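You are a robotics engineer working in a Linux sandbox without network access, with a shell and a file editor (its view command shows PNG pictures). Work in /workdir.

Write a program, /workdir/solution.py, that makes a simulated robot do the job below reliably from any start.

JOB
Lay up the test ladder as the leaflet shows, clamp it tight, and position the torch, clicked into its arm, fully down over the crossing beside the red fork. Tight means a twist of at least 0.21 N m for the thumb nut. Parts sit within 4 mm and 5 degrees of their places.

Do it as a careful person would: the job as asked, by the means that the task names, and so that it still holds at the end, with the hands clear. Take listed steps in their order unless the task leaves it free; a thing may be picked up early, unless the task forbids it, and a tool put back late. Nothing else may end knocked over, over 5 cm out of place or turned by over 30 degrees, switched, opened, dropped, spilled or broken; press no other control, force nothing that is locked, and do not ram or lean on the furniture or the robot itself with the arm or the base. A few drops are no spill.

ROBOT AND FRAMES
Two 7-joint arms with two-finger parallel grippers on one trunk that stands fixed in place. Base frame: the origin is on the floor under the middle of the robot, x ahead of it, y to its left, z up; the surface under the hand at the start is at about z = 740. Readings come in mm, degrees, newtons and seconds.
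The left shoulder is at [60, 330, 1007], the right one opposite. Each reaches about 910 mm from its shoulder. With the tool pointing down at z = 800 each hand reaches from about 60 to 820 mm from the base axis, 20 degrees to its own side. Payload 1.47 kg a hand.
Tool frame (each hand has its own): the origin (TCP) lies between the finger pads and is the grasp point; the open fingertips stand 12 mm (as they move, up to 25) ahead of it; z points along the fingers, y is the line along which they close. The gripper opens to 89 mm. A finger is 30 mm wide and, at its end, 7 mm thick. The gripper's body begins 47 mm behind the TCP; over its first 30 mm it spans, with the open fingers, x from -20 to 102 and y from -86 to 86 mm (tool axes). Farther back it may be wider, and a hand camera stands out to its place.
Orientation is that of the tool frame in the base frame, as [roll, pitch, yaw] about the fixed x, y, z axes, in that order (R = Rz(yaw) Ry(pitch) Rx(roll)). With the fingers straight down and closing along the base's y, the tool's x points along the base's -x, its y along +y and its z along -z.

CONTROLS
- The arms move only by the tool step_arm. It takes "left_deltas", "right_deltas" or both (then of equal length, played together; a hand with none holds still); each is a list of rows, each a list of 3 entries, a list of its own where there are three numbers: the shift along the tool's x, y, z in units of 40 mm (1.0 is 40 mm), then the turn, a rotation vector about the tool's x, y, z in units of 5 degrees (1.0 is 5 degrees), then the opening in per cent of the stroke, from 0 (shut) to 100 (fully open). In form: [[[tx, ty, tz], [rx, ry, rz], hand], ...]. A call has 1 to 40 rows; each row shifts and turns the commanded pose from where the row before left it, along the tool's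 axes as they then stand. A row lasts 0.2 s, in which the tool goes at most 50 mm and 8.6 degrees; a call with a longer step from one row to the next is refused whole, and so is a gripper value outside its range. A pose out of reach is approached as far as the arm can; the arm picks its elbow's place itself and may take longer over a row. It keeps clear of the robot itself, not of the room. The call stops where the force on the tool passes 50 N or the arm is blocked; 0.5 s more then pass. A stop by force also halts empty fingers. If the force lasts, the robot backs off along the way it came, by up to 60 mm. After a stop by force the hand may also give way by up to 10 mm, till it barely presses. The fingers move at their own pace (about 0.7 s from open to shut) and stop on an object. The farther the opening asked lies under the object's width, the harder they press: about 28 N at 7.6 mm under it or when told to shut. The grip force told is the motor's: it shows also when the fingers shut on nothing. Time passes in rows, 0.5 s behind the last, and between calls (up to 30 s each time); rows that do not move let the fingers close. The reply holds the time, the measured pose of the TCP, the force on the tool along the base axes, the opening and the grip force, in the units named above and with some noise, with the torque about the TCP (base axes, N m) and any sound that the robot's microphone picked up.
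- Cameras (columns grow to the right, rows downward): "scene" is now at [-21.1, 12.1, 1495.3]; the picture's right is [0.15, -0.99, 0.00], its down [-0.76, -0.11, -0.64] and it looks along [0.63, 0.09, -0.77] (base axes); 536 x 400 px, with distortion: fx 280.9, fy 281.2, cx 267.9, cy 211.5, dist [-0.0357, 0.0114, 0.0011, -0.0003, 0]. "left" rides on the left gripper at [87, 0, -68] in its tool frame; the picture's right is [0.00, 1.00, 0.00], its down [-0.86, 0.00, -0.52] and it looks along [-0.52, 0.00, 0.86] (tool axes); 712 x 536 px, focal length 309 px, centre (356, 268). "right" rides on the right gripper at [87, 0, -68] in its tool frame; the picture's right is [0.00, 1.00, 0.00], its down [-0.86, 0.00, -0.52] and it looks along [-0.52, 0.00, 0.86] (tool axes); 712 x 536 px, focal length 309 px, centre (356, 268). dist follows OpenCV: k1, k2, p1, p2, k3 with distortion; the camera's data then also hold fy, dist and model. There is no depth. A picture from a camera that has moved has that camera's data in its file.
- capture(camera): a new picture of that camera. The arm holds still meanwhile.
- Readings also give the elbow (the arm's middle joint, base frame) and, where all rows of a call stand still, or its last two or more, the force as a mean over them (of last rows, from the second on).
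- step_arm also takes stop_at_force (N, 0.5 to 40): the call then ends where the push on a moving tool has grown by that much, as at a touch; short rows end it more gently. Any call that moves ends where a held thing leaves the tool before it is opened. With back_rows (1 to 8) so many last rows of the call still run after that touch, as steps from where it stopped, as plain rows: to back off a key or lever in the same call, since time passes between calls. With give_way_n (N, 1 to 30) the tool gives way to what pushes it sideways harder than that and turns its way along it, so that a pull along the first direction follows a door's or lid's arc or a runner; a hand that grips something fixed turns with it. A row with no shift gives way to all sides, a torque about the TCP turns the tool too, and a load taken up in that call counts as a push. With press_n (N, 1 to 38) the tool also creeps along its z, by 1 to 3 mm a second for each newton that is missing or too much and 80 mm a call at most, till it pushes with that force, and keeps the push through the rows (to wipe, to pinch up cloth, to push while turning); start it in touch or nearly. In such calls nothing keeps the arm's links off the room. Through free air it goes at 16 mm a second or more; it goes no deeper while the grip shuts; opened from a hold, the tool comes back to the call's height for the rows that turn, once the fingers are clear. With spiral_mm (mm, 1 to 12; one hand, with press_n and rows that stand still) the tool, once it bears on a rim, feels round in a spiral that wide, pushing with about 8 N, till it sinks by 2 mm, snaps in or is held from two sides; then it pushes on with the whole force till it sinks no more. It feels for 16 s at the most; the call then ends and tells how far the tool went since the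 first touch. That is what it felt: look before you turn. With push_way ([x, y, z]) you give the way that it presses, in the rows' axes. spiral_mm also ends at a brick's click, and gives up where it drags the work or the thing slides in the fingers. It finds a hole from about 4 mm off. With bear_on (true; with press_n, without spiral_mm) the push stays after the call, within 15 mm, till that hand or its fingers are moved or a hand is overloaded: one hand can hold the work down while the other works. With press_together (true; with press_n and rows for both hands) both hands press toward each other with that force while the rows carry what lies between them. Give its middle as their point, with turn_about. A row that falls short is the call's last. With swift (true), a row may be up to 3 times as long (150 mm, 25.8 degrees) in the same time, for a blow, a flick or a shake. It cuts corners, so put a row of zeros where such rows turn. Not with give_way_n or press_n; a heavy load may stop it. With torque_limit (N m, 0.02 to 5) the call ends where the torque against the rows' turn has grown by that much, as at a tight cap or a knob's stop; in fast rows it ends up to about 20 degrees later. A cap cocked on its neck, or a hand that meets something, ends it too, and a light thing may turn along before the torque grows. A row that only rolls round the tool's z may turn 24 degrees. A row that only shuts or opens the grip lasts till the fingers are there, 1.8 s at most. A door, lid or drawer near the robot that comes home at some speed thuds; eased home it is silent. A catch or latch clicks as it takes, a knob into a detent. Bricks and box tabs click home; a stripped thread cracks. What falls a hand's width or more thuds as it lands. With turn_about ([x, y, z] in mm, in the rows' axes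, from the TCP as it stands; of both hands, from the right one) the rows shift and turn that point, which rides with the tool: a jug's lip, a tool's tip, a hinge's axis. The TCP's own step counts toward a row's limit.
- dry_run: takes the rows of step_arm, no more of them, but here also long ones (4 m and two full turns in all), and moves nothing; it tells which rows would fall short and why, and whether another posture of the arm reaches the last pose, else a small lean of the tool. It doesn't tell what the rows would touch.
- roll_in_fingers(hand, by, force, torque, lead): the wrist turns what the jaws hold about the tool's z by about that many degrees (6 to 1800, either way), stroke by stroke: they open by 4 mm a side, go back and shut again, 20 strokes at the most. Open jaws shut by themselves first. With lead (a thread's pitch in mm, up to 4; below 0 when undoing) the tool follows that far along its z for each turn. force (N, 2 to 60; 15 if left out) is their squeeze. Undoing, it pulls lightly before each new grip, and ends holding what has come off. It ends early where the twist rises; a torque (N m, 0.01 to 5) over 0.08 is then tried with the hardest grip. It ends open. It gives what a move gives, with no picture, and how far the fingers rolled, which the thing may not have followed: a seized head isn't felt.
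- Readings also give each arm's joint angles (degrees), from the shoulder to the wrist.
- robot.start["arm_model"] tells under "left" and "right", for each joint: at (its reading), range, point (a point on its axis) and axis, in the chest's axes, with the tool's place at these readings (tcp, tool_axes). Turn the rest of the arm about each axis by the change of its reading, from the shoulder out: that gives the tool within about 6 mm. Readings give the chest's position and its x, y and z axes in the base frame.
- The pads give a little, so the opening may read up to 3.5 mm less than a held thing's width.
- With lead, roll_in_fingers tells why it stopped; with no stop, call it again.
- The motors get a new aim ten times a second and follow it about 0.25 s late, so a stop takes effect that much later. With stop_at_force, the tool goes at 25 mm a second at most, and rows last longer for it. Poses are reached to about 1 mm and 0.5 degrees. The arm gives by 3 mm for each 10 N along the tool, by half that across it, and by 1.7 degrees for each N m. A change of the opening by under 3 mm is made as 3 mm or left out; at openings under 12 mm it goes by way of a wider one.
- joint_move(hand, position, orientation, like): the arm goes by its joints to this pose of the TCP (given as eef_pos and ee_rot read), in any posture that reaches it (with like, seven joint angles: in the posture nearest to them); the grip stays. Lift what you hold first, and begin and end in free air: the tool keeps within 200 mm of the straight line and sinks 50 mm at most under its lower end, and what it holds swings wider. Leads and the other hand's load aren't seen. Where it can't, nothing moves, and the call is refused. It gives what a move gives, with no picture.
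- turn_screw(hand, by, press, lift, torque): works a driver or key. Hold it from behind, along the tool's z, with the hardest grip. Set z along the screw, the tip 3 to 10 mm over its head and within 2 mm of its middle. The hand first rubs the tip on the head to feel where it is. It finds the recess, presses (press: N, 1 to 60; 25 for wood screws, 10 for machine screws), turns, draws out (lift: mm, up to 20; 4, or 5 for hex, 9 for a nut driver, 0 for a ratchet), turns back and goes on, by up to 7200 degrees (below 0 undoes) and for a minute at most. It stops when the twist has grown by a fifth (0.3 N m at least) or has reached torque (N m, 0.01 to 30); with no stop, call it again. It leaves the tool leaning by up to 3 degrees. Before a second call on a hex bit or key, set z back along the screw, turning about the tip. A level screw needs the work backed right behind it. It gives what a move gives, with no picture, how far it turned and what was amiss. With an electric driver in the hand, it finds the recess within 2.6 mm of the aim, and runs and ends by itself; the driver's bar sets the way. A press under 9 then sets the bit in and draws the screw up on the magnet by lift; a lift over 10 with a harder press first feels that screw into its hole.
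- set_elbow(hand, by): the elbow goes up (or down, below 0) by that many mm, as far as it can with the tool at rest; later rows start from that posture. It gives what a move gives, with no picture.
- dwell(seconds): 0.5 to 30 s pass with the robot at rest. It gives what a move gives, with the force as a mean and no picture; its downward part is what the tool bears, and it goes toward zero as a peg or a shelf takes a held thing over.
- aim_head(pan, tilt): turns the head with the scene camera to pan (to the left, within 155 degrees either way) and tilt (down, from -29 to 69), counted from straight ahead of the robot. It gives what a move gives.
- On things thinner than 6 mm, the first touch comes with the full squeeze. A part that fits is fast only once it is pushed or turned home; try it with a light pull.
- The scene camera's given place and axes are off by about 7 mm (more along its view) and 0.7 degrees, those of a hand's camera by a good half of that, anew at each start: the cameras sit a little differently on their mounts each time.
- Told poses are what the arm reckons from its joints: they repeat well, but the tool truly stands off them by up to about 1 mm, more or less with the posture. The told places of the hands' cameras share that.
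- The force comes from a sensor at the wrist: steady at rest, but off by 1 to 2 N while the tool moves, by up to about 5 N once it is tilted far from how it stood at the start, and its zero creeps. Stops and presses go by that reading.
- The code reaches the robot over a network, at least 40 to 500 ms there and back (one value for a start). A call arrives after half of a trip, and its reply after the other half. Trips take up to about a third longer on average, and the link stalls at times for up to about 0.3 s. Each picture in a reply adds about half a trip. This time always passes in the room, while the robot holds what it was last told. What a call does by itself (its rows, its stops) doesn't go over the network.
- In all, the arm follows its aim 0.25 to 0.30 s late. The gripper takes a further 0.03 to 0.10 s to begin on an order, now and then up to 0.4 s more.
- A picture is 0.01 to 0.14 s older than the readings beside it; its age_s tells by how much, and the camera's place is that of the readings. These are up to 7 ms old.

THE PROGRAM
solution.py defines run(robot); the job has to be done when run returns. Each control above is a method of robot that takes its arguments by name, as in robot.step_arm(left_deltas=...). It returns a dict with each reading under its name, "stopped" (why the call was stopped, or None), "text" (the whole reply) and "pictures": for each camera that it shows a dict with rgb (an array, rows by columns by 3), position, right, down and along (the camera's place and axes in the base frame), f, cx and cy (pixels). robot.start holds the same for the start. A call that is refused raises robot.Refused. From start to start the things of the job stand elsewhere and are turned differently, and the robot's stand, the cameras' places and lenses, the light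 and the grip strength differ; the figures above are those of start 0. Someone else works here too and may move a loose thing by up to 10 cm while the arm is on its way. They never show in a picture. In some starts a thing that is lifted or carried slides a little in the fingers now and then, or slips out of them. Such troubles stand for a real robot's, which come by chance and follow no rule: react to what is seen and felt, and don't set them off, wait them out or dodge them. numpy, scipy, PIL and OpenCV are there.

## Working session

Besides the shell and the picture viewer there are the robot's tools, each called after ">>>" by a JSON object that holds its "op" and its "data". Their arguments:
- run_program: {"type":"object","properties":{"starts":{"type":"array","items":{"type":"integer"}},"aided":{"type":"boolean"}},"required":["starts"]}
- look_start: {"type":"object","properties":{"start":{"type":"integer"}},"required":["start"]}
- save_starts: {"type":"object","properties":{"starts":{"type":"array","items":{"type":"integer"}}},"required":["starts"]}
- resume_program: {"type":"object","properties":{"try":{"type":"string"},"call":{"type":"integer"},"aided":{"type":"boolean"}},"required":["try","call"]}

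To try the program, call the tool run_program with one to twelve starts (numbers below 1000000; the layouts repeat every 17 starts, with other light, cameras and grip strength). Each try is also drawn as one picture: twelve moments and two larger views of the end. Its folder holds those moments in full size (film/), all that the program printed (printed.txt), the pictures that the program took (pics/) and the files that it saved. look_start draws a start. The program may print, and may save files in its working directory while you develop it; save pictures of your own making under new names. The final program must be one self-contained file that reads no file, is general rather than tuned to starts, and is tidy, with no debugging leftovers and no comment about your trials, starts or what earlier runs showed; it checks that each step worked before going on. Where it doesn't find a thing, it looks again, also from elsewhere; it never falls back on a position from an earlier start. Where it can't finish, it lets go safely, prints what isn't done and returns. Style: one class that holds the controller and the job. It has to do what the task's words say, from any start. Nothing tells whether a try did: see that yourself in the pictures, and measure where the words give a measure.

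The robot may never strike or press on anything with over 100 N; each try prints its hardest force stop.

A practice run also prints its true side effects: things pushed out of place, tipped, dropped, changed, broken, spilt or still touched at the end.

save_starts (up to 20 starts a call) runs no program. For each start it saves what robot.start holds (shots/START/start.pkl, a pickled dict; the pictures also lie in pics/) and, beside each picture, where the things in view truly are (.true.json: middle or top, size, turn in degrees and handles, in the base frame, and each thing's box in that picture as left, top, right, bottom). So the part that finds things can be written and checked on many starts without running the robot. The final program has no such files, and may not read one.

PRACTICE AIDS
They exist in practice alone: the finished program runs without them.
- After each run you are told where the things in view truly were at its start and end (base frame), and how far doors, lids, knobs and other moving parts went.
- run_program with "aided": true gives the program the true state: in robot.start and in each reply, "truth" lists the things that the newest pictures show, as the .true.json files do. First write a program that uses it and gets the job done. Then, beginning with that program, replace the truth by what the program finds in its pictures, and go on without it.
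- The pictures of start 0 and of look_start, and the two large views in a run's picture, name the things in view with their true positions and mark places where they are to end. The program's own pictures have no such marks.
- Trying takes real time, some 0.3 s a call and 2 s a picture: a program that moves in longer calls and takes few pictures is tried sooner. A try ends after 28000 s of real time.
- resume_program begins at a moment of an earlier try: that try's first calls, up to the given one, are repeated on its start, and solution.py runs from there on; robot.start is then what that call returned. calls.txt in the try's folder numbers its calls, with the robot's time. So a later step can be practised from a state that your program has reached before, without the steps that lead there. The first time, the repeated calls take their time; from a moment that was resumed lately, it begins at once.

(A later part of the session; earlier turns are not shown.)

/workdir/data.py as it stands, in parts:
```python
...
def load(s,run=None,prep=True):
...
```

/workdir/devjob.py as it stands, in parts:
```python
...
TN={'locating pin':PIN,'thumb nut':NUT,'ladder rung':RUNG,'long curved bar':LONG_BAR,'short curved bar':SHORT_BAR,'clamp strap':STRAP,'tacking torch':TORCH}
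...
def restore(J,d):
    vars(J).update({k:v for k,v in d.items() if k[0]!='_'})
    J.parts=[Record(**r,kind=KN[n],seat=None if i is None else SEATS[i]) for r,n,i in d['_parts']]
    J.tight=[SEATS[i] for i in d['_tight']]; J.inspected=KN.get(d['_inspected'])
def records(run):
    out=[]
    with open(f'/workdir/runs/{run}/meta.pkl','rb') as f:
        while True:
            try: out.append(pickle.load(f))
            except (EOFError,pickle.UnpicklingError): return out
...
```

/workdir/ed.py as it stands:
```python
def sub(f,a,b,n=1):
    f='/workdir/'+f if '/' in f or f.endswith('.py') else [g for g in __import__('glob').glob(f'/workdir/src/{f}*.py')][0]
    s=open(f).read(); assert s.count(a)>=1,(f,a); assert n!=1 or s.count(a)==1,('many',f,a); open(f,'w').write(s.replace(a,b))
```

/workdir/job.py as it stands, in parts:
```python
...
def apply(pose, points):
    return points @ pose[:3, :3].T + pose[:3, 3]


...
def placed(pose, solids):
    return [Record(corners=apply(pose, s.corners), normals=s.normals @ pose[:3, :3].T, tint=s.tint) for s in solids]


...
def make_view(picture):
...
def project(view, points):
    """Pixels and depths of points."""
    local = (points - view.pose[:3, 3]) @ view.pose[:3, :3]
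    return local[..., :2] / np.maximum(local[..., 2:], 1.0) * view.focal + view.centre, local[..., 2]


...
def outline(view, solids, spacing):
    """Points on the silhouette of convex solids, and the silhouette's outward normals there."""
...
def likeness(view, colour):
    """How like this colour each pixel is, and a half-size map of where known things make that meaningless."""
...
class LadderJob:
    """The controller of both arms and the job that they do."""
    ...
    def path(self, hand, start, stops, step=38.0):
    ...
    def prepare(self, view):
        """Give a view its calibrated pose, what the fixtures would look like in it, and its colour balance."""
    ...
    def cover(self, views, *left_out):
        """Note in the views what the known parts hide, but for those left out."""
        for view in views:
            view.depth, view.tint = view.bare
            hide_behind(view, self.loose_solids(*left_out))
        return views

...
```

>>> {"op": "run_program", "data": {"starts": [0,2,9,10], "aided": true}}

```text
start 0: the program ran to its end; ended at 439 s after 236 calls; force stops 0; side effects: none; picture: runs/023_start0/film.png
truly, at the start (base frame, mm): locating pin middle [704.0, 116.0, 758.0], turned -125.0 degrees; locating pin middle [769.0, 289.0, 763.0], turned 152.0 degrees; locating pin middle [699.0, 292.0, 763.0], turned -24.0 degrees; locating pin middle [693.0, -60.0, 763.0], turned 153.0 degrees; long curved bar middle [602.0, 541.0, 747.0], turned 169.0 degrees; short curved bar middle [590.0, 408.0, 759.0], turned 0.0 degrees; ladder rung middle [420.0, -339.0, 756.0], turned 5.0 degrees; ladder rung middle [470.0, -343.0, 756.0], turned 9.0 degrees; ladder rung middle [515.0, -337.0, 756.0], turned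 -5.0 degrees; ladder rung middle [548.0, -318.0, 756.0], turned -1.0 degrees; ladder rung middle [586.0, -318.0, 756.0], turned -10.0 degrees; ladder rung middle [722.0, -252.0, 744.0], turned -15.0 degrees; ladder rung middle [784.0, -204.0, 744.0], turned -2.0 degrees; clamp strap middle [590.0, 346.0, 757.0], turned 0.0 degrees; thumb nut middle [598.0, 24.0, 768.0], turned 118.0 degrees; thumb nut middle [718.0, 67.0, 767.0], turned 43.0 degrees
truly, at the end (base frame, mm): locating pin middle [536.0, -21.0, 767.0], turned 130.0 degrees; locating pin middle [536.0, 181.0, 767.0], turned 140.0 degrees; locating pin middle [594.0, 195.0, 767.0], turned -26.0 degrees; locating pin middle [594.0, -35.0, 767.0], turned 166.0 degrees; long curved bar middle [609.0, 80.0, 767.0], turned -90.0 degrees; short curved bar middle [590.0, 408.0, 759.0], turned 0.0 degrees; ladder rung middle [420.0, -339.0, 756.0], turned 5.0 degrees; ladder rung middle [470.0, -343.0, 756.0], turned 9.0 degrees; ladder rung middle [515.0, -337.0, 756.0], turned -5.0 degrees; ladder rung middle [548.0, -318.0, 756.0], turned -1.0 degrees; ladder rung middle [586.0, -318.0, 756.0], turned -10.0 degrees; ladder rung middle [722.0, -252.0, 744.0], turned -15.0 degrees; ladder rung middle [784.0, -204.0, 744.0], turned -2.0 degrees; clamp strap middle [590.0, 346.0, 757.0], turned 0.0 degrees; thumb nut middle [423.0, 21.0, 748.0], turned 51.0 degrees; thumb nut middle [718.0, 67.0, 767.0], turned 43.0 degrees
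Setback: no long bar can be moved
Setback: no long bar can be moved
Setback: no long bar can be moved
Setback: no long bar can be moved
Setback: no long bar can be moved
Setback: no long bar can be moved
Setback: no long bar can be moved
Setback: no long bar can be moved
Setback: no long bar can be moved

start 2: the program ran to its end; ended at 924 s after 546 calls; force stops 0; side effects: none; picture: runs/023_start2/film.png
truly, at the start (base frame, mm): locating pin middle [653.0, 292.0, 763.0], turned 61.0 degrees; locating pin middle [655.0, 100.0, 758.0], turned -57.0 degrees; locating pin middle [714.0, 312.0, 763.0], turned 24.0 degrees; locating pin middle [739.0, 66.0, 763.0], turned -93.0 degrees; long curved bar middle [516.0, 580.0, 752.0], turned -10.0 degrees; short curved bar middle [540.0, 458.0, 759.0], turned 0.0 degrees; ladder rung middle [376.0, -275.0, 756.0], turned -3.0 degrees; ladder rung middle [416.0, -282.0, 756.0], turned 4.0 degrees; ladder rung middle [457.0, -298.0, 756.0], turned -2.0 degrees; ladder rung middle [497.0, -300.0, 756.0], turned -2.0 degrees; ladder rung middle [540.0, -284.0, 756.0], turned 3.0 degrees; ladder rung middle [578.0, -276.0, 756.0], turned 1.0 degrees; ladder rung middle [700.0, -170.0, 744.0], turned 12.0 degrees; clamp strap middle [540.0, 396.0, 757.0], turned 0.0 degrees; thumb nut middle [587.0, 380.0, 748.0], turned 65.0 degrees; thumb nut middle [535.0, 264.0, 768.0], turned 70.0 degrees
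truly, at the end (base frame, mm): locating pin middle [544.0, 245.0, 767.0], turned 44.0 degrees; locating pin middle [544.0, 15.0, 767.0], turned 45.0 degrees; locating pin middle [486.0, 231.0, 767.0], turned -5.0 degrees; locating pin middle [486.0, 29.0, 767.0], turned 15.0 degrees; long curved bar middle [608.0, 482.0, 755.0], turned -14.0 degrees; short curved bar middle [540.0, 458.0, 759.0], turned 0.0 degrees; ladder rung middle [376.0, -275.0, 756.0], turned -3.0 degrees; ladder rung middle [416.0, -282.0, 756.0], turned 4.0 degrees; ladder rung middle [457.0, -298.0, 756.0], turned -2.0 degrees; ladder rung middle [497.0, -300.0, 756.0], turned -2.0 degrees; ladder rung middle [540.0, -284.0, 756.0], turned 3.0 degrees; ladder rung middle [578.0, -276.0, 756.0], turned 1.0 degrees; ladder rung middle [700.0, -170.0, 744.0], turned 12.0 degrees; clamp strap middle [539.0, 398.0, 757.0], turned -1.0 degrees; thumb nut middle [587.0, 380.0, 748.0], turned 65.0 degrees; thumb nut middle [372.0, 191.0, 748.0], turned 59.0 degrees
Setback: the left hand was stopped: stopped in row 17 (left hand): the held thing left the tool; the commanded pose is now the measured one
Setback: the left hand was stopped: stopped in row 5 (left hand): the held thing left the tool; the commanded pose is now the measured one
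Setback: a long bar would not go into its seat
Setback: a long bar would not go into its seat
Setback: a long bar would not go into its seat
Setback: a long bar would not go into its seat
Setback: a long bar would not go into its seat
Setback: a long bar would not go into its seat
Setback: the left hand was stopped: stopped in row 9 (left hand): the held thing left the tool; the commanded pose is now the measured one

start 9: the program ran to its end; ended at 390 s after 201 calls; force stops 0; side effects: none; picture: runs/023_start9/film.png
truly, at the start (base frame, mm): locating pin middle [652.0, 584.0, 763.0], turned -77.0 degrees; locating pin middle [555.0, 687.0, 763.0], turned -100.0 degrees; locating pin middle [547.0, 529.0, 763.0], turned 4.0 degrees; locating pin middle [591.0, 284.0, 763.0], turned -126.0 degrees; long curved bar middle [446.0, 1023.0, 747.0], turned 155.0 degrees; short curved bar middle [407.0, 874.0, 757.0], turned -2.0 degrees; ladder rung middle [262.0, 130.0, 753.0], turned -9.0 degrees; ladder rung middle [319.0, 216.0, 752.0], turned -8.0 degrees; ladder rung middle [363.0, 138.0, 756.0], turned 2.0 degrees; ladder rung middle [406.0, 115.0, 756.0], turned 0.0 degrees; ladder rung middle [434.0, 110.0, 756.0], turned -1.0 degrees; ladder rung middle [477.0, 109.0, 756.0], turned 2.0 degrees; ladder rung middle [632.0, 176.0, 744.0], turned 30.0 degrees; clamp strap middle [440.0, 797.0, 757.0], turned 0.0 degrees; thumb nut middle [452.0, 377.0, 768.0], turned 45.0 degrees; thumb nut middle [469.0, 586.0, 768.0], turned 98.0 degrees
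truly, at the end (base frame, mm): locating pin middle [386.0, 429.0, 767.0], turned 152.0 degrees; locating pin middle [444.0, 646.0, 767.0], turned -101.0 degrees; locating pin middle [386.0, 631.0, 767.0], turned 37.0 degrees; locating pin middle [591.0, 284.0, 763.0], turned -126.0 degrees; long curved bar middle [446.0, 1023.0, 747.0], turned 155.0 degrees; short curved bar middle [407.0, 874.0, 757.0], turned -2.0 degrees; ladder rung middle [262.0, 130.0, 753.0], turned -9.0 degrees; ladder rung middle [319.0, 216.0, 752.0], turned -8.0 degrees; ladder rung middle [363.0, 138.0, 756.0], turned 2.0 degrees; ladder rung middle [406.0, 115.0, 756.0], turned 0.0 degrees; ladder rung middle [434.0, 110.0, 756.0], turned -1.0 degrees; ladder rung middle [477.0, 109.0, 756.0], turned 2.0 degrees; ladder rung middle [632.0, 176.0, 744.0], turned 30.0 degrees; clamp strap middle [440.0, 797.0, 757.0], turned 0.0 degrees; thumb nut middle [562.0, 91.0, 748.0], turned 0.0 degrees; thumb nut middle [610.0, 91.0, 748.0], turned 60.0 degrees
Setback: the left hand has no clear way
Setback: the left hand has no clear way
Setback: the left hand has no clear way
Setback: the left hand has no clear way
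Setback: the left hand has no clear way
Setback: the left hand has no clear way
Setback: the left hand has no clear way
Setback: the left hand has no clear way
Setback: the left hand has no clear way

start 10: the program ran to its end; ended at 1281 s after 899 calls; force stops 0; side effects: none; picture: runs/023_start10/film.png
truly, at the start (base frame, mm): locating pin middle [599.0, 156.0, 763.0], turned 153.0 degrees; locating pin middle [343.0, 105.0, 763.0], turned -24.0 degrees; locating pin middle [698.0, 284.0, 763.0], turned -173.0 degrees; locating pin middle [746.0, -76.0, 763.0], turned 25.0 degrees; long curved bar middle [490.0, 515.0, 759.0], turned 0.0 degrees; short curved bar middle [490.0, 458.0, 759.0], turned 0.0 degrees; ladder rung middle [326.0, -256.0, 756.0], turned -2.0 degrees; ladder rung middle [372.0, -258.0, 756.0], turned -7.0 degrees; ladder rung middle [408.0, -284.0, 756.0], turned 0.0 degrees; ladder rung middle [444.0, -292.0, 756.0], turned -5.0 degrees; ladder rung middle [489.0, -282.0, 756.0], turned 6.0 degrees; ladder rung middle [619.0, -257.0, 744.0], turned -2.0 degrees; ladder rung middle [538.0, -287.0, 756.0], turned -11.0 degrees; clamp strap middle [490.0, 396.0, 757.0], turned 0.0 degrees; thumb nut middle [474.0, 50.0, 768.0], turned -155.0 degrees; thumb nut middle [464.0, 216.0, 768.0], turned 151.0 degrees
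truly, at the end (base frame, mm): locating pin middle [494.0, 245.0, 767.0], turned -117.0 degrees; locating pin middle [436.0, 231.0, 767.0], turned -22.0 degrees; locating pin middle [494.0, 14.0, 767.0], turned -117.0 degrees; locating pin middle [436.0, 28.0, 767.0], turned -6.0 degrees; long curved bar middle [508.0, 131.0, 767.0], turned -90.0 degrees; short curved bar middle [422.0, 129.0, 767.0], turned -90.0 degrees; ladder rung middle [326.0, -256.0, 756.0], turned -2.0 degrees; ladder rung middle [372.0, -258.0, 756.0], turned -7.0 degrees; ladder rung middle [408.0, -284.0, 756.0], turned 0.0 degrees; ladder rung middle [444.0, -292.0, 756.0], turned -5.0 degrees; ladder rung middle [489.0, -282.0, 756.0], turned 6.0 degrees; ladder rung middle [619.0, -257.0, 744.0], turned -2.0 degrees; ladder rung middle [538.0, -287.0, 756.0], turned -11.0 degrees; clamp strap middle [490.0, 396.0, 757.0], turned 0.0 degrees; thumb nut middle [321.0, 9.0, 748.0], turned -139.0 degrees; thumb nut middle [322.0, 70.0, 748.0], turned 16.0 degrees
Setback: a long bar would not go into its seat
Setback: a short bar was not found
Setback: a short bar was not found
Setback: no short bar can be moved
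Setback: no short bar can be moved
Setback: no short bar can be moved
Setback: no short bar can be moved
Setback: no short bar can be moved
Setback: no short bar can be moved
```

```bash
cd /workdir; cat > lg.sh <<'E'
# lg.sh RUN from to
grep -v -e '^ *\^' -e 'Traceback' -e '^    ' -e 'as much as was asked' -e '^$' -e STEP runs/$1/log.txt | sed -e 's/\.0\b//g' -e 's/, /,/g' -e 's/ cpu=/ c/' -e 's/  File "\/workdir\///' -e 's/true-own/T/' | sed -n "${2:-1},${3:-400}p" | cut -c1-${4:-200}
E
sh lg.sh 023_start10 1 90
```

```text
[1 t=2 c3] cal left 1 0.94 [498.1,131.1,-0.2] [-0,-0.01,0.27] [-0,0.3,-0.8] [0.16,0,0.01]
[19 t=30 c7] cal right 5 0.94 [495.3,128.5,0.7] [0.01,-0.05,-0.22] [3.5,-6.2,0.1] [-0.3,-0.19,-0.14]
[36 t=59 c12] cal left 5 0.94 [495,130,0.6] [0.02,-0.04,0.04] [-1.2,-1.7,-3.8] [0.2,-0,0.27]
[87 t=124 c42] detect 26 views: strap[-5,282,757]z[1,-0,-0]0.95 long bar[-4,399,759]z[1,0,0]0.88 short bar[-4,339,759]z[1,-0,-0]0.92 rung[-5,-411,756]z[0.11,-0.99,-0]1.04 rung[45,-417,756]z[0.19,0.98,
[87 t=124 c43] PLAN nut[-30,86,769]z[-0,-0,1] ASIDE->[-172,-60,748] r C61 [t0 g42 c5] [t0 g39 c3 d0]
[93 t=157 c43] confirm nut[-30,86,769]z[-0,0,1] sc 0.85 moved 0.3 [90,93] T [-1.3,1.3,-1.2] tilt 0 yaw 151
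[98 t=166 c44] took nut[-30,86,769]z[-0,0,1] ASIDE->[-172,-60,748] r C8 [t0 g42 c5] [t0 g39 c3 d0] gap 27.9
[101 t=172 c44] in hand T [0.3,1.2,-0.3] tilt 0 yaw 16 gap 27.9 x [0.97,0.26,0]
[102 t=174 c44] lowered 0.1 F [-0.2,0.1,0.2]
[108 t=181 c44] confirm nut[-172,-60,749]z[0,-0,1] sc 0.77 moved 0.2 [105,108] T [-0.6,1.1,-1] tilt 0 yaw 16
[108 t=181 c45] PLAN nut[-20,-80,769]z[0,0,1] ASIDE->[-172,-120,748] r C55 [t0 g42 c0] [t0 g39 c2 d0]
[115 t=188 c45] confirm nut[-20,-79,769]z[-0,0,1] sc 0.85 moved 0.5 [112,115] T [-0,0.8,-1.2] tilt 0 yaw -155
[120 t=196 c46] took nut[-20,-79,769]z[-0,0,1] ASIDE->[-172,-120,748] r C2 [t0 g42 c0] [t0 g39 c2 d0] gap 28.8
[123 t=199 c46] in hand T [-1,0.7,-0.2] tilt 1 yaw -139 gap 28.8 x [1,-0.09,-0]
[124 t=201 c46] lowered 0.4 F [-0.1,0,-0.2]
[130 t=208 c46] confirm nut[-173,-121,749]z[0,-0,1] sc 0.80 moved 1.3 [127,130] T [-0.5,1.1,-1] tilt 0 yaw -139
[130 t=208 c47] PLAN pin[105,26,763]z[-0,-0,1]->[-0,115,767] l C10 [t0 g26 c0] [t0 g24 c2 d0]
[138 t=222 c47] confirm pin[105,26,763]z[-0,-0,1] sc 0.87 moved 0.4 [135,138] T [-0.2,-0.1,-0.7] tilt 0 yaw 153
[143 t=230 c47] took pin[105,26,763]z[-0,-0,1]->[-0,115,767] l C2 [t0 g26 c0] [t0 g24 c2 d0] gap 14.1
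[146 t=235 c47] in hand T [0.5,0.3,-0.9] tilt 0 yaw -117 gap 14.1 x [1,-0.02,-0]
[148 t=238 c48] lowered 14.3 F [-0.6,0.2,-0.2]
[149 t=247 c48]    step_arm stopped: stopped in row 4 (left hand): it sank and bears again,or is held from two sides; the commanded pose is now the measured one heard: None
[149 t=247 c48] pressed 9 [-0.9,114.4,789.8] [-1,0.4,0]
[149 t=247 c48] EASED -0.03934522635825033
[155 t=256 c48] confirm pin[0,114,767]z[0,0,1]S sc 0.90 moved 1 [152,155] T [0.2,0.8,-0.7] tilt 0 yaw -115
[155 t=256 c48] PLAN pin[-151,-25,763]z[-0,0,1]->[-58,101,767] l C5 [t0 g26 c4] [t0 g24 c2 d0]
[161 t=263 c49] confirm pin[-151,-26,763]z[-0,0,1] sc 0.96 moved 0.5 [158,161] T [-0.2,1.1,-0.5] tilt 0 yaw -24
[166 t=271 c49] took pin[-151,-26,763]z[-0,0,1]->[-58,101,767] l C5 [t0 g26 c4] [t0 g24 c2 d0] gap 13.7
[169 t=274 c49] in hand T [-0,-0.3,-0.2] tilt 0 yaw -22 gap 13.7 x [0.88,0.48,0]
[170 t=277 c49] lowered -0.1 F [0.3,0.1,0.4]
[176 t=286 c49] confirm pin[-58,101,767]z[0,0,1]S sc 0.86 moved 0.3 [173,176] T [-0.3,0.3,-0.6] tilt 0 yaw -22
[176 t=286 c50] PLAN pin[253,-206,763]z[-0,0,1]->[-58,-101,767] r C20 [t12 g26 c5] [t12 g24 c5 d0]
[184 t=303 c50] confirm pin[252,-205,763]z[0,0,1] sc 0.92 moved 0.6 [181,184] T [-0.1,1.8,-0.9] tilt 0 yaw 25
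[189 t=310 c50] took pin[252,-205,763]z[0,0,1]->[-58,-101,767] r C10 [t12 g26 c4] [t12 g24 c4 d0] gap 14.1
[192 t=315 c51] in hand T [0.3,0.9,-0.3] tilt 0 yaw -6 gap 14.1 x [0.95,-0.23,0.21]
[193 t=318 c51] lowered 0.4 F [0.2,-0.1,0.3]
[199 t=325 c51] confirm pin[-58,-101,767]z[0,-0,1]S sc 0.98 moved 0.6 [196,199] T [-0.4,0.6,-0.6] tilt 0 yaw -6
[199 t=325 c51] PLAN pin[204,154,763]z[-0,0,1]->[-0,-115,767] l C11 [t0 g26 c0] [t0 g24 c3 d0]
[207 t=339 c52] confirm pin[204,154,763]z[-0,-0,1] sc 0.97 moved 0.2 [204,207] T [-0.1,-0.1,-0.9] tilt 0 yaw -173
[212 t=347 c52] took pin[204,154,763]z[-0,-0,1]->[-0,-115,767] l C3 [t0 g26 c0] [t0 g24 c3 d0] gap 14.1
[215 t=351 c52] in hand T [-0.6,0.5,-1.1] tilt 0 yaw -117 gap 14.1 x [0.88,-0.48,-0]
[216 t=354 c52] lowered 0.5 F [-1,0.9,2.8]
[222 t=362 c53] confirm pin[0,-116,767]z[0,0,1]S sc 0.90 moved 0.7 [219,222] T [0.2,0.2,-0.6] tilt 0 yaw -117
[222 t=362 c53] PLAN long bar[-4,399,759]z[1,0,0]->[29,0,767] l C27 [t0 g28 c1] [t0 g19 c26 d0]
[230 t=372 c54] confirm long bar[-25,399,759]z[1,0.04,-0] sc 0.88 moved 20.9 [226,230] T [20.4,0.7,-0.7] tilt 0 yaw 0
[236 t=382 c55] took long bar[-25,399,759]z[1,0.04,-0]->[29,0,767] l C24 [t0 g28 c0] [t0 g19 c24 d0] gap 14.1
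[239 t=386 c55] in hand T [0.1,-20.4,-1.4] tilt 1 yaw -92 gap 14.1 x [0.01,-1,0]
[242 t=392 c55] lowered 6.6 F [0.2,0,-3.1]
[260 t=416 c55] EASED 6.259052331836074
devjob.py",line 64,in carry_out
job.py",line 1526,in carry_out
job.py",line 1516,in deliver
RuntimeError: a long bar would not go into its seat
[264 t=423 c55] in hand T [20.3,0.2,0.7] tilt 2 yaw 0 gap 14.1 x [1,0.04,-0]
[265 t=425 c55] lowered 1 F [0.4,0.2,-2.3]
[271 t=433 c55] confirm long bar[-3,399,759]z[1,0,0] sc 0.91 moved 21.1 [268,271] T [-0.1,-0.4,-0.8] tilt 0 yaw 0
[271 t=433 c56] PLAN long bar[-3,399,759]z[1,0,0]->[29,0,767] l C28 [t0 g28 c2] [t0 g19 c22 d0]
[278 t=442 c57] confirm long bar[-2,399,759]z[1,0,0] sc 0.92 moved 1.5 [274,278] T [-1.5,-0.3,-0.7] tilt 0 yaw 0
[284 t=452 c58] took long bar[-2,399,759]z[1,0,0]->[29,0,767] l C27 [t0 g28 c0] [t0 g19 c22 d0] gap 14.5
[287 t=457 c58] in hand T [0.1,1.5,-1.2] tilt 0 yaw -90 gap 14.5 x [-0.05,-1,0]
[288 t=460 c58] lowered 0.3 F [1,-0.8,-2.3]
[294 t=467 c58] confirm long bar[29,3,767]z[-0,-1,-0]S sc 0.86 moved 3.1 [291,294] T [-1.2,-1.5,-0.6] tilt 0 yaw -90
[294 t=467 c59] PLAN short bar[-4,339,759]z[1,-0,-0]->[-61,0,767] l C27 [t0 g28 c2] [t0 g19 c25 d0]
[300 t=476 c60] confirm short bar[-4,340,759]z[1,-0,0] sc 0.93 moved 0.9 [297,300] T [-0.2,0.1,-0.8] tilt 0 yaw 0
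[305 t=485 c61] took short bar[-4,340,759]z[1,-0,0]->[-61,0,767] l C24 [t0 g28 c0] [t0 g19 c24 d0] gap 14.5
[308 t=490 c61] in hand T [0.6,0.1,-0.6] tilt 0 yaw -90 gap 14.5 x [0,-1,-0]
[309 t=492 c61] lowered 0.6 F [0.2,0.3,0.1]
[315 t=500 c61] NOT CONFIRMED short bar[-61,0,767]z[0,-1,0] sc 0.11 moved 40.9 [312,315] T [-0.9,39.1,1.8] tilt 0 yaw -90
[321 t=507 c65] detect 2 views: missing {'short bar': 1}
[327 t=514 c69] detect 4 views: missing {'short bar': 1}
[376 t=579 c77] detect 16 views: missing {'short bar': 1}
[413 t=628 c84] detect 12 views: missing {'short bar': 1}
[453 t=687 c91] detect 12 views: missing {'short bar': 1}
[492 t=736 c97] detect 12 views: missing {'short bar': 1}
[530 t=783 c103] detect 12 views: missing {'short bar': 1}
job.py",line 1675,in step
job.py",line 1649,in advance
job.py",line 1278,in search_bench
RuntimeError: a short bar was not found
[581 t=856 c111] detect 16 views: missing {'short bar': 1}
[618 t=904 c117] detect 12 views: missing {'short bar': 1}
[658 t=962 c123] detect 12 views: missing {'short bar': 1}
[696 t=1014 c130] detect 12 views: missing {'short bar': 1}
[734 t=1060 c135] detect 12 views: missing {'short bar': 1}
job.py",line 1675,in step
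job.py",line 1649,in advance
job.py",line 1278,in search_bench
RuntimeError: a short bar was not found
[784 t=1128 c143] detect 16 views: missing {'short bar': 1}
[821 t=1176 c146] detect 12 views: missing {'short bar': 1}
```

```bash
cd /workdir; sh lg.sh 023_start0 | tail -n +26 | grep -v -e 'job.py' | head -22; echo; sh lg.sh 023_start9 | grep -v -e 'job.py' | grep -v -e 'in hand' -e took | tail -n +10 | head -18; echo; sh lg.sh 023_start2 | grep -v -e 'job.py' | tail -n +30 | grep -v took | head -64
```

```text
[168 t=297 c55] in hand T [0.2,-0.3,0.1] tilt 0 yaw 166 gap 13.9 x [-0.88,-0.25,-0.41]
[169 t=300 c55] lowered -0.1 F [-0.3,-1.9,0.3]
[175 t=308 c55] confirm pin[0,-115,767]z[-0,0,1]S sc 0.94 moved 0.6 [172,175] T [-0.7,-0.5,0.1] tilt 0 yaw 166
[175 t=308 c55] PLAN pin[109,36,758]z[0.74,-0.18,0.65]->[-58,-101,767] l C52 [t9 g26 c5] [t54 g24 c37 d7]
[181 t=316 c56] confirm pin[110,36,757]z[0.69,-0.2,0.69] sc 0.83 moved 2.8 [178,181] T [-0.2,-1,0.9] tilt 49 yaw -125
[186 t=326 c57] took pin[110,36,757]z[0.69,-0.2,0.69]->[-58,-101,767] l C45 [t1 g26 c5] [t45 g24 c28 d7] gap 13.9
[190 t=333 c57] in hand T [-0.3,-0,0.2] tilt 3 yaw 122 gap 13.9 x [-0.34,-0.62,0.71]
[192 t=338 c57] lowered -0.4 F [0.9,-2.5,-0.6]
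[198 t=346 c57] confirm pin[-58,-101,767]z[-0,0,1]S sc 0.91 moved 0.6 [195,198] T [-0.3,-0.1,0.1] tilt 0 yaw 130
[198 t=346 c58] PLAN long bar[5,447,747]z[-0.98,0.2,0]->[29,0,767] l C36 [t0 g28 c5] [t0 g19 c26 d0]
[205 t=358 c59] NOT CONFIRMED long bar[5,447,747]z[-0.98,0.2,0] sc 0.17 moved 6.8 [201,205] T [55.6,20.1,1.3] tilt 0 yaw 168
[212 t=365 c60] detect 2 views: long bar[61,468,747]z[-0.98,0.21,-0]0.93 missing {}
[212 t=365 c61] PLAN long bar[61,468,747]z[-0.98,0.21,-0]->[29,0,767] l C29 [t0 g28 c1] [t0 g19 c28 d0]
[218 t=376 c62] confirm long bar[63,467,747]z[-0.98,0.2,-0] sc 0.98 moved 2.7 [215,218] T [-0.4,-0.1,-0.7] tilt 0 yaw 168
[223 t=384 c62] took long bar[63,467,747]z[-0.98,0.2,-0]->[29,0,767] l C27 [t0 g28 c0] [t0 g19 c27 d0] gap 14.4
[227 t=392 c62] in hand T [0.2,-0.5,-0.9] tilt 0 yaw -90 gap 14.4 x [-0,1,-0]
[228 t=395 c62] lowered 0.8 F [-0.8,0.3,-1.8]
[234 t=403 c63] confirm long bar[30,-15,766]z[-0.03,-1,0] sc 0.84 moved 15.2 [231,234] T [-0.4,13.8,0.7] tilt 0 yaw -90
RuntimeError: no long bar can be moved
RuntimeError: no long bar can be moved
RuntimeError: no long bar can be moved
RuntimeError: no long bar can be moved

[101 t=174 c41] lowered 0.7 F [0.8,-0.1,0.4]
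[107 t=182 c41] confirm nut[166,-439,749]z[0,-0,1] sc 0.81 moved 2 [104,107] T [-0.7,-0.8,-0.7] tilt 0 yaw 60
[107 t=182 c44] PLAN pin[111,157,763]z[-0,-0,1]->[-0,115,767] l C1 [t0 g26 c0] [t0 g24 c1 d0]
[114 t=198 c45] confirm pin[111,157,763]z[-0,-0,1] sc 0.78 moved 0.2 [111,114] T [0.1,-0.2,-0.3] tilt 0 yaw -100
[123 t=212 c45] lowered -0.1 F [0.2,-0.5,1]
[129 t=220 c46] confirm pin[-0,116,767]z[0,-0,1]S sc 0.87 moved 0.4 [126,129] T [0.1,-0.2,-0.1] tilt 0 yaw -101
[129 t=220 c48] PLAN pin[102,-1,763]z[0,-0,1]->[-58,101,767] l C1 [t0 g26 c0] [t0 g24 c1 d0]
[135 t=229 c49] confirm pin[103,-1,763]z[0,-0,1] sc 0.83 moved 0.4 [132,135] T [0.1,-0.5,-0.3] tilt 0 yaw 4
[144 t=243 c49] lowered 0.7 F [0.8,-0.6,-0.5]
[150 t=252 c49] confirm pin[-58,102,767]z[0,-0,1]S sc 0.85 moved 0.6 [147,150] T [0.3,-1,-0] tilt 0 yaw 37
[150 t=252 c56] PLAN pin[209,53,763]z[-0,0,1]->[-58,-101,767] l C36 [t12 g26 c24] [t12 g24 c4 d0]
[158 t=275 c57] confirm pin[208,54,763]z[-0,0,1] sc 0.90 moved 0.8 [153,158] T [-0.4,-0.8,-0.5] tilt 0 yaw -77
[167 t=293 c58] lowered 0.2 F [0.7,-0.2,0.5]
[173 t=302 c59] confirm pin[-59,-101,767]z[-0,0,1]S sc 0.86 moved 0.4 [170,173] T [0.2,-0,0.1] tilt 0 yaw 152
[173 t=302 c64] PLAN pin[146,-247,763]z[0,0,1]->[-0,-115,767] l C76 [t36 g26 c41] [t36 g24 c21 d0]
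RuntimeError: the left hand has no clear way
[176 t=314 c71] PLAN pin[146,-247,763]z[0,0,1]->[-0,-115,767] l C77 [t36 g26 c42] [t36 g24 c20 d0]
RuntimeError: the left hand has no clear way

[180 t=309 c55] NOT CONFIRMED pin[-11,-27,767]z[-0,0,1] sc 0.27 moved 4.1 [177,180] T [-10.1,-13.9,-0.2] tilt 90 yaw 140
[186 t=315 c56] detect 2 views: pin[-18,-35,766]z[0.64,0.76,-0.09]0.79 missing {}
[186 t=315 c57] PLAN pin[-18,-35,766]z[0.64,0.76,-0.09]->[-58,-101,767] l C79 [t33 g26 c17] [t62 g24 c52 d7]
[192 t=327 c58] confirm pin[-18,-35,767]z[0.64,0.77,0.03] sc 0.89 moved 3.6 [189,192] T [-1.5,-1.7,0.1] tilt 90 yaw 140
[201 t=352 c59] in hand T [-0.8,-0.8,-1.5] tilt 2 yaw 19 gap 13.6 x [0.39,0.71,-0.58]
[203 t=356 c59] lowered 13.4 F [-0.6,-0.2,0.6]
[204 t=358 c59]    step_arm stopped: stopped in row 4 (left hand): it sank and bears again,or is held from two sides; the commanded pose is now the measured one heard: None
[204 t=358 c59] pressed 9 [-47.5,-81.9,790.4] [-0.4,-0.8,0.6]
[204 t=358 c59] EASED 0.446590961117181
[210 t=366 c59] confirm pin[-59,-101,767]z[-0,0,1]S sc 0.87 moved 0.5 [207,210] T [-1.1,-0.4,-0] tilt 0 yaw 15
[210 t=366 c60] PLAN pin[110,-30,758]z[0.72,-0.02,0.69]->[-0,-115,767] l C36 [t10 g26 c13] [t36 g24 c13 d4]
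[216 t=376 c60] confirm pin[110,-31,756]z[0.68,0.04,0.74] sc 0.79 moved 3.5 [213,216] T [-0.3,-0.6,0.7] tilt 49 yaw -57
[223 t=387 c60]    step_arm stopped: stopped in row 5 (left hand): the held thing left the tool; the commanded pose is now the measured one heard: None
RuntimeError: the left hand was stopped: stopped in row 5 (left hand): the held thing left the tool; the commanded pose is now the measured one
[231 t=396 c61] detect 2 views: pin[93,-33,767]z[-0.99,-0.1,-0.08]0.81 missing {}
[231 t=396 c63] PLAN pin[93,-33,767]z[-0.99,-0.1,-0.08]->[-0,-115,767] l C103 [t33 g20 c36] [t62 g24 c58 d7]
[238 t=414 c63] confirm pin[92,-33,766]z[-1,-0.07,0.06] sc 0.86 moved 4.7 [234,238] T [-0.6,-0.8,-0.1] tilt 89 yaw -84
[247 t=432 c64] in hand T [-1.5,0.4,-0.2] tilt 3 yaw 51 gap 13.6 x [0.01,-0.47,0.88]
[248 t=435 c64] lowered 0.7 F [-0.7,-1.5,3.1]
[254 t=444 c65] confirm pin[1,-115,767]z[-0,0,1]S sc 0.86 moved 0.7 [251,254] T [-2.2,-0.6,-0.5] tilt 0 yaw 45
[254 t=444 c66] PLAN long bar[-26,465,749]z[0.99,-0.17,0.04]->[29,0,767] l C30 [t10 g28 c4] [t21 g24 c14 d3]
[262 t=459 c67] confirm long bar[-26,465,748]z[0.98,-0.17,0.04] sc 0.85 moved 1.9 [258,262] T [-0.2,-2.2,1] tilt 12 yaw -10
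[270 t=473 c68] in hand T [-0.6,-1.4,-3.7] tilt 14 yaw -90 gap 14.1 x [0.01,-0.98,-0.19]
[272 t=478 c68] lowered 3.9 F [-1,0.2,-2.2]
[290 t=505 c68] EASED 6.952955419414138
RuntimeError: a long bar would not go into its seat
[294 t=513 c68] in hand T [0.5,-1.8,-3.4] tilt 4 yaw -11 gap 14.1 x [0.97,-0.2,-0.16]
[296 t=517 c68] lowered 7 F [-0.6,-0.2,-0.7]
[302 t=525 c69] confirm long bar[-31,467,749]z[0.98,-0.18,0.03] sc 0.82 moved 9.9 [299,302] T [6.7,-3,0] tilt 12 yaw -11
[302 t=525 c70] PLAN long bar[-31,467,749]z[0.98,-0.18,0.03]->[29,0,767] l C29 [t11 g28 c3] [t21 g24 c13 d3]
[308 t=532 c71] confirm long bar[-37,468,749]z[0.99,-0.17,0.03] sc 0.84 moved 5.8 [305,308] T [12.3,-4.1,0.1] tilt 12 yaw -11
[316 t=547 c72] in hand T [-0.8,-13.4,-6.2] tilt 17 yaw -91 gap 14.4 x [0.11,-0.97,-0.19]
[318 t=551 c72] lowered 10 F [-0.8,-0.6,-2.8]
[336 t=578 c72] EASED 11.81581590165763
RuntimeError: a long bar would not go into its seat
[340 t=585 c72] in hand T [12.8,-4.7,-5.1] tilt 3 yaw -11 gap 14.4 x [0.98,-0.11,-0.18]
[342 t=589 c72] lowered 5.8 F [-0.6,0,-2.4]
[348 t=597 c73] confirm long bar[-40,469,749]z[0.99,-0.17,0.03] sc 0.83 moved 7 [345,348] T [15.3,-5,-0.1] tilt 12 yaw -12
[348 t=597 c75] PLAN long bar[-40,469,749]z[0.99,-0.17,0.03]->[29,0,767] l C32 [t14 g28 c4] [t0 g19 c24 d0]
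[354 t=605 c75] confirm long bar[-43,469,749]z[0.99,-0.16,0.03] sc 0.82 moved 2.7 [351,354] T [17.8,-5.2,-0] tilt 12 yaw -12
[362 t=621 c78] in hand T [-2,-19.4,-1.8] tilt 7 yaw -92 gap 14.1 x [-0,-1,0]
[364 t=626 c78] lowered 11.2 F [-0.9,0.1,-2.2]
[382 t=653 c78] EASED 10.915816192655939
RuntimeError: a long bar would not go into its seat
[386 t=660 c78] in hand T [17.7,-5.4,-0.5] tilt 7 yaw -11 gap 14.1 x [0.99,-0.16,0.02]
[388 t=663 c78] lowered 2.3 F [-0.8,0.1,-3]
[394 t=672 c78] confirm long bar[-42,470,749]z[0.99,-0.16,0.03] sc 0.83 moved 3.1 [391,394] T [17.2,-5.1,0.2] tilt 12 yaw -11
[394 t=672 c80] PLAN long bar[-42,470,749]z[0.99,-0.16,0.03]->[29,0,767] l C34 [t14 g28 c3] [t0 g19 c22 d0]
[400 t=680 c81] confirm long bar[-41,470,749]z[0.99,-0.17,0.03] sc 0.83 moved 1.1 [397,400] T [16.2,-4.7,0.2] tilt 12 yaw -11
[408 t=695 c83] in hand T [-1.5,-16.7,-0.3] tilt 0 yaw -92 gap 14.4 x [-0.04,-1,-0]
[410 t=700 c83] lowered 7.1 F [-0.2,0.3,-2.5]
[428 t=726 c83] EASED 6.707983746584432
RuntimeError: a long bar would not go into its seat
[432 t=734 c83] in hand T [15.8,-4.7,1.6] tilt 16 yaw -11 gap 14.4 x [0.97,-0.22,0.04]
[433 t=736 c83] lowered 0.7 F [0.3,0.1,-2.6]
[439 t=744 c84] confirm long bar[-36,470,749]z[0.99,-0.17,0.03] sc 0.83 moved 4.7 [436,439] T [11.9,-3.6,-0.5] tilt 13 yaw -11
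[439 t=744 c86] PLAN long bar[-36,470,749]z[0.99,-0.17,0.03]->[29,0,767] l C37 [t15 g28 c4] [t0 g19 c22 d0]
[445 t=753 c86] confirm long bar[-41,470,749]z[0.99,-0.16,0.03] sc 0.85 moved 5.1 [442,445] T [16.7,-4.4,-0] tilt 13 yaw -11
[453 t=768 c89] in hand T [-1.1,-17.6,0] tilt 1 yaw -92 gap 14.4 x [0.05,-1,0]
[455 t=773 c89] lowered 5.5 F [0.2,0.1,-2.9]
[473 t=800 c89] EASED 9.19657057315169
RuntimeError: a long bar would not go into its seat
[477 t=807 c89] in hand T [15.7,-4.7,1.5] tilt 15 yaw -11 gap 14.4 x [0.99,-0.12,0.01]
[478 t=809 c89] lowered 0.5 F [0.1,0.5,-2.3]
```

```bash
cd /workdir; cat > rp.py <<'E'
"""Replay of recorded runs."""
from devjob import *
import json, glob
from PIL import Image
np.set_printoptions(suppress=True,linewidth=200,precision=2)
_cache={}
def recs(run):
    if run not in _cache: _cache[run]=records(run)
    return _cache[run]
def job_at(run,n):
    rec=recs(run); J=LadderJob(Record(start=next(d for w,k,d in rec if w=='start')))
    restore(J,[d for w,k,d in rec if w=='state' and k<=n][-1]); return J
def view_at(J,run,n):
    d=next(d for w,k,d in recs(run) if w=='view' and k==n)
    f=glob.glob(f'/workdir/runs/{run}/pics/{n:03d}_*.json')[0]; pic=json.load(open(f))
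    pic=pic.get('camera_data',pic); pic['rgb']=np.array(Image.open(f[:-4]+'png').convert('RGB'))
    v=make_view(pic); v.hand,v.gap,v.tool,v.truth,v.n,v.load=d['hand'],d['gap'],d['tool'],d['truth'],n,d['load']
    return J.prepare(v)
def truths(J,v):
    L=v.truth['things'] if isinstance(v.truth,dict) else (v.truth or [])
    return [dict(t,c=apply(np.linalg.inv(J.jig[v.hand]),np.array(t['centre'],float)),kind=TN.get(t['name'])) for t in L if 'centre' in t]
def overlay(v,solids,colour=None):
    im=np.ascontiguousarray(v.rgb[...,::-1])
    if colour:
        like,mute=likeness(v,colour); im=np.dstack([like]*3); m=cv2.resize(mute,like.shape[::-1],interpolation=0)>0; im[m]=im[m]//2+np.uint8([90,0,0])
    if solids:
        for q in project(v,outline(v,solids,5)[0])[0]: cv2.circle(im,tuple(np.round(q).astype(int).tolist()),1,(255,0,255),-1)
    return im
E
ls runs/023_start10/pics | sed -n 60,66p; cat runs/023_start10/pics/226_left.json | head -c 700
cat > /tmp/a.py <<'E'
import sys; sys.path.insert(0,'/workdir')
from rp import *
run='023_start10'; J=job_at(run,226); part=[p for p in J.parts if p.kind is LONG_BAR][0]
V=J.cover([view_at(J,run,n) for n in (226,230)],part)
cv2.imwrite('v/a.png',np.vstack([np.hstack([overlay(v,placed(part.pose,part.kind.shown),c) for v in V]) for c in (None,'rust')]))
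E
python3 /tmp/a.py
```

```text
109_right.png
112_right.json
112_right.png
122_right.json
122_right.png
126_right.json
126_right.pngcat: runs/023_start10/pics/226_left.json: No such file or directory
Traceback (most recent call last):
  File "/tmp/a.py", line 4, in <module>
    V=J.cover([view_at(J,run,n) for n in (226,230)],part)
               ~~~~~~~^^^^^^^^^
  File "/workdir/rp.py", line 15, in view_at
    f=glob.glob(f'/workdir/runs/{run}/pics/{n:03d}_*.json')[0]; pic=json.load(open(f))
      ~~~~~~~~~~~~~~~~~~~~~~~~~~~~~~~~~~~~~~~~~~~~~~~~~~~~~^^^
IndexError: list index out of range
```

View /workdir/v/a.png

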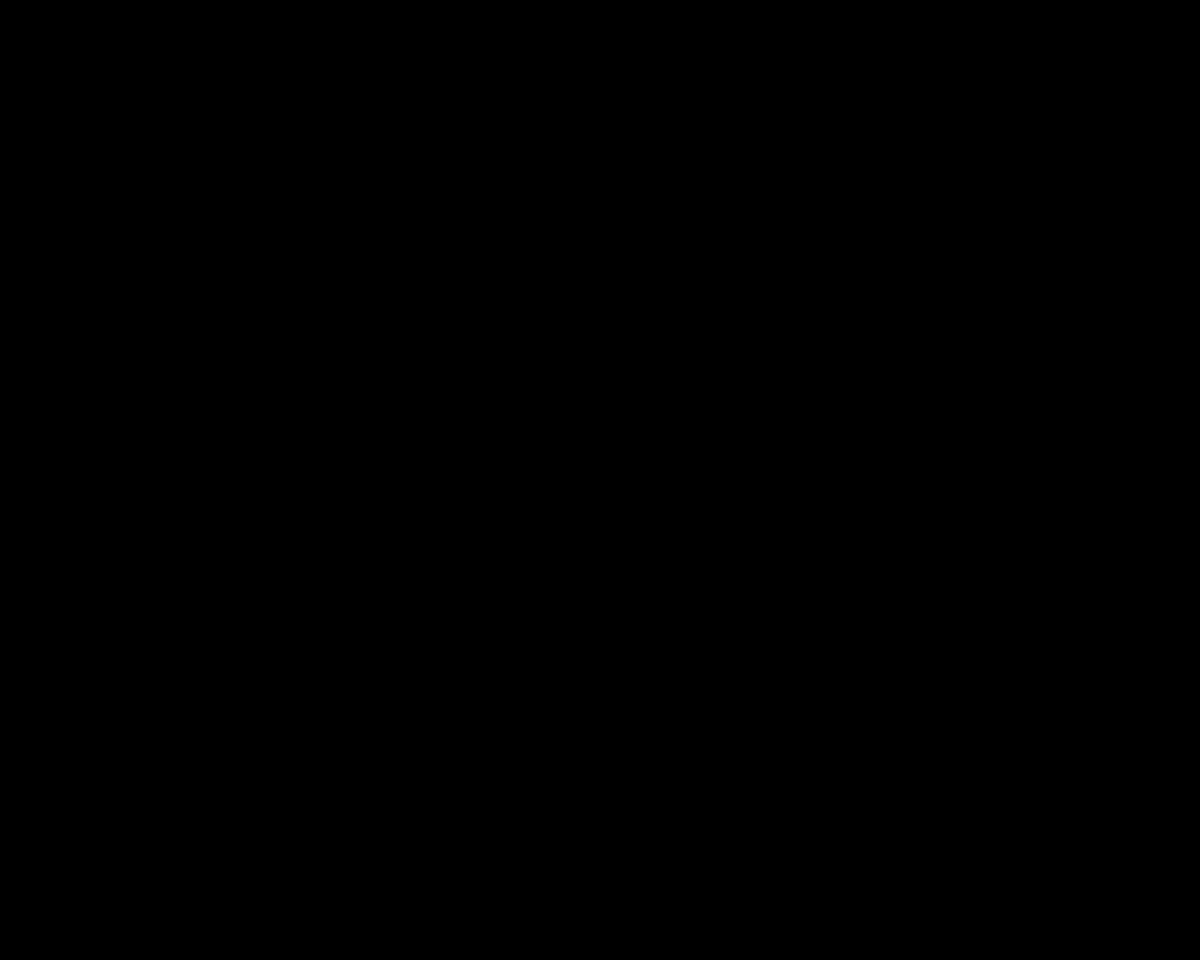

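```bash
cd /workdir; ls runs/023_start10/pics | grep json | sed 's/_.*//' | tr '\n' ' ' | cut -c1-400; echo; grep capture runs/023_start10/calls.txt | head -40 | awk '{printf $1" "}'; echo; python3 -c "
from rp import *
print([k for w,k,d in recs('023_start10') if w=='view'][:40])"; cat runs/023_start10/pics/109_right.json | head -c 500; wc -l runs/023_start10/calls.txt; ls runs/023_start10/pics | wc -l
```

```text
000 000 000 007 011 016 019 023 030 033 037 040 044 048 051 055 058 062 065 069 072 077 081 085 089 093 098 101 105 109 112 122 126 130 134 137 146 151 154 160 163 172 179 182 185 189 197 202 205 211 214 223 227 230 236 239 248 252 255 259 264 273 300 304 307 311 315 324 329 332 335 338 347 351 354 357 360 364 367 370 373 376 379 382 386 389 392 396 399 402 405 409 412 415 418 422 425 428 432 435 

6 9 13 16 19 24 27 30 33 36 39 42 45 48 51 54 57 60 64 67 70 74 77 81 84 87 90 93 101 105 108 112 115 123 127 130 135 138 146 152 
[6, 9, 13, 16, 19, 24, 27, 30, 33, 36, 39, 42, 45, 48, 51, 54, 57, 60, 64, 67, 70, 74, 77, 81, 84, 87, 90, 93, 101, 105, 108, 112, 115, 123, 127, 130, 135, 138, 146, 152]
{"position": [434.6, 163.2, 911.7], "right": [0.3458, 0.9383, 0.0041], "down": [0.8001, -0.2971, 0.5212], "along": [0.4902, -0.1769, -0.8534], "f": 309.3, "cx": 356.0, "cy": 268.0, "age_s": 0.04}899 runs/023_start10/calls.txt
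518
```

```bash
cd /workdir; python3 - <<'E'
from ed import sub
sub('rp.py','''    f=glob.glob(f'/workdir/runs/{run}/pics/{n:03d}_*.json')[0]; pic=json.load(open(f))
    pic=pic.get('camera_data',pic); pic''','''    if run+'p' not in _cache: _cache[run+'p']=[(f,json.load(open(f))) for f in sorted(glob.glob(f'/workdir/runs/{run}/pics/*.json'),key=lambda f:int(os.path.basename(f).split('_')[0])) if '/000_' not in f]
    order=[k for w,k,e in recs(run) if w=='view'].index(n); cam=apply(d['tool'],CAMERA)
    i=min(range(len(_cache[run+'p'])),key=lambda i:abs(i-order)+1000*(np.linalg.norm(_cache[run+'p'][i][1]['position']-cam)>12))
    f,pic=_cache[run+'p'][i]; pic=dict(pic); assert np.linalg.norm(pic['position']-cam)<12
    pic''')
E
python3 /tmp/a.py
```

```text
(no output)
```

View /workdir/v/a.png

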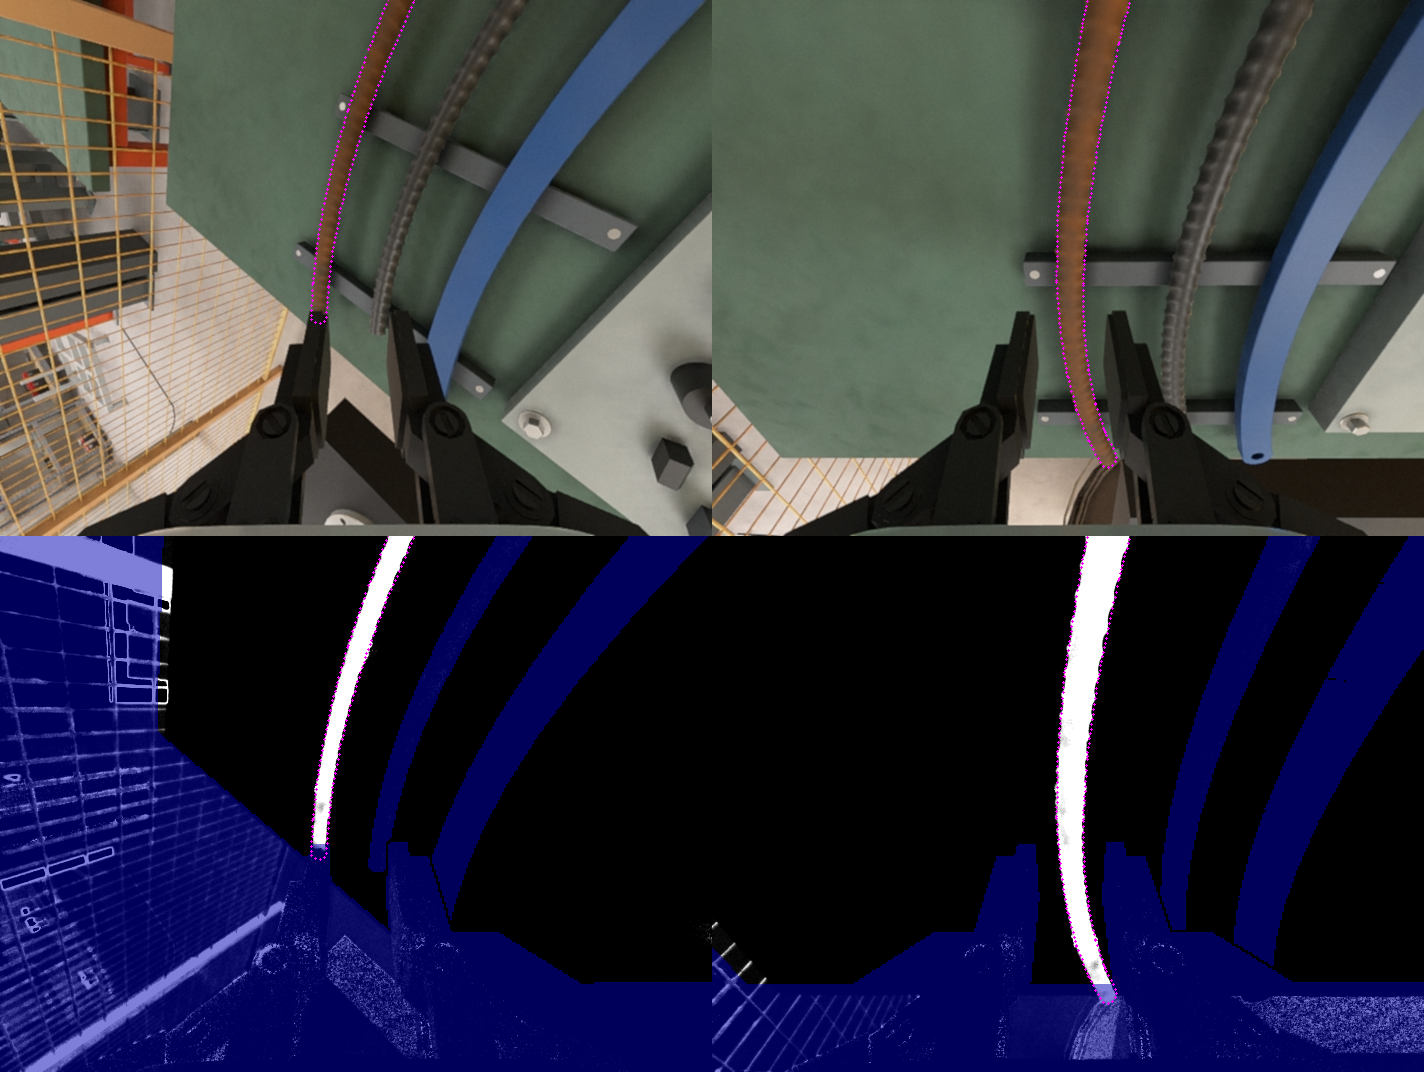

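```bash
cd /workdir; cat > /tmp/a.py <<'E'
import sys; sys.path.insert(0,'/workdir')
from rp import *
run='023_start10'; J=job_at(run,312); part=[p for p in J.parts if p.kind is SHORT_BAR][0]; part.pose=LAYERS[2][1][0]
V=J.cover([view_at(J,run,n) for n in (312,321)],part)
cv2.imwrite('v/a.png',np.vstack([np.hstack([overlay(v,c and placed(part.pose,part.kind.shown),c) for v in V]) for c in (None,'dark')]))
E
python3 /tmp/a.py
```

```text
(no output)
```

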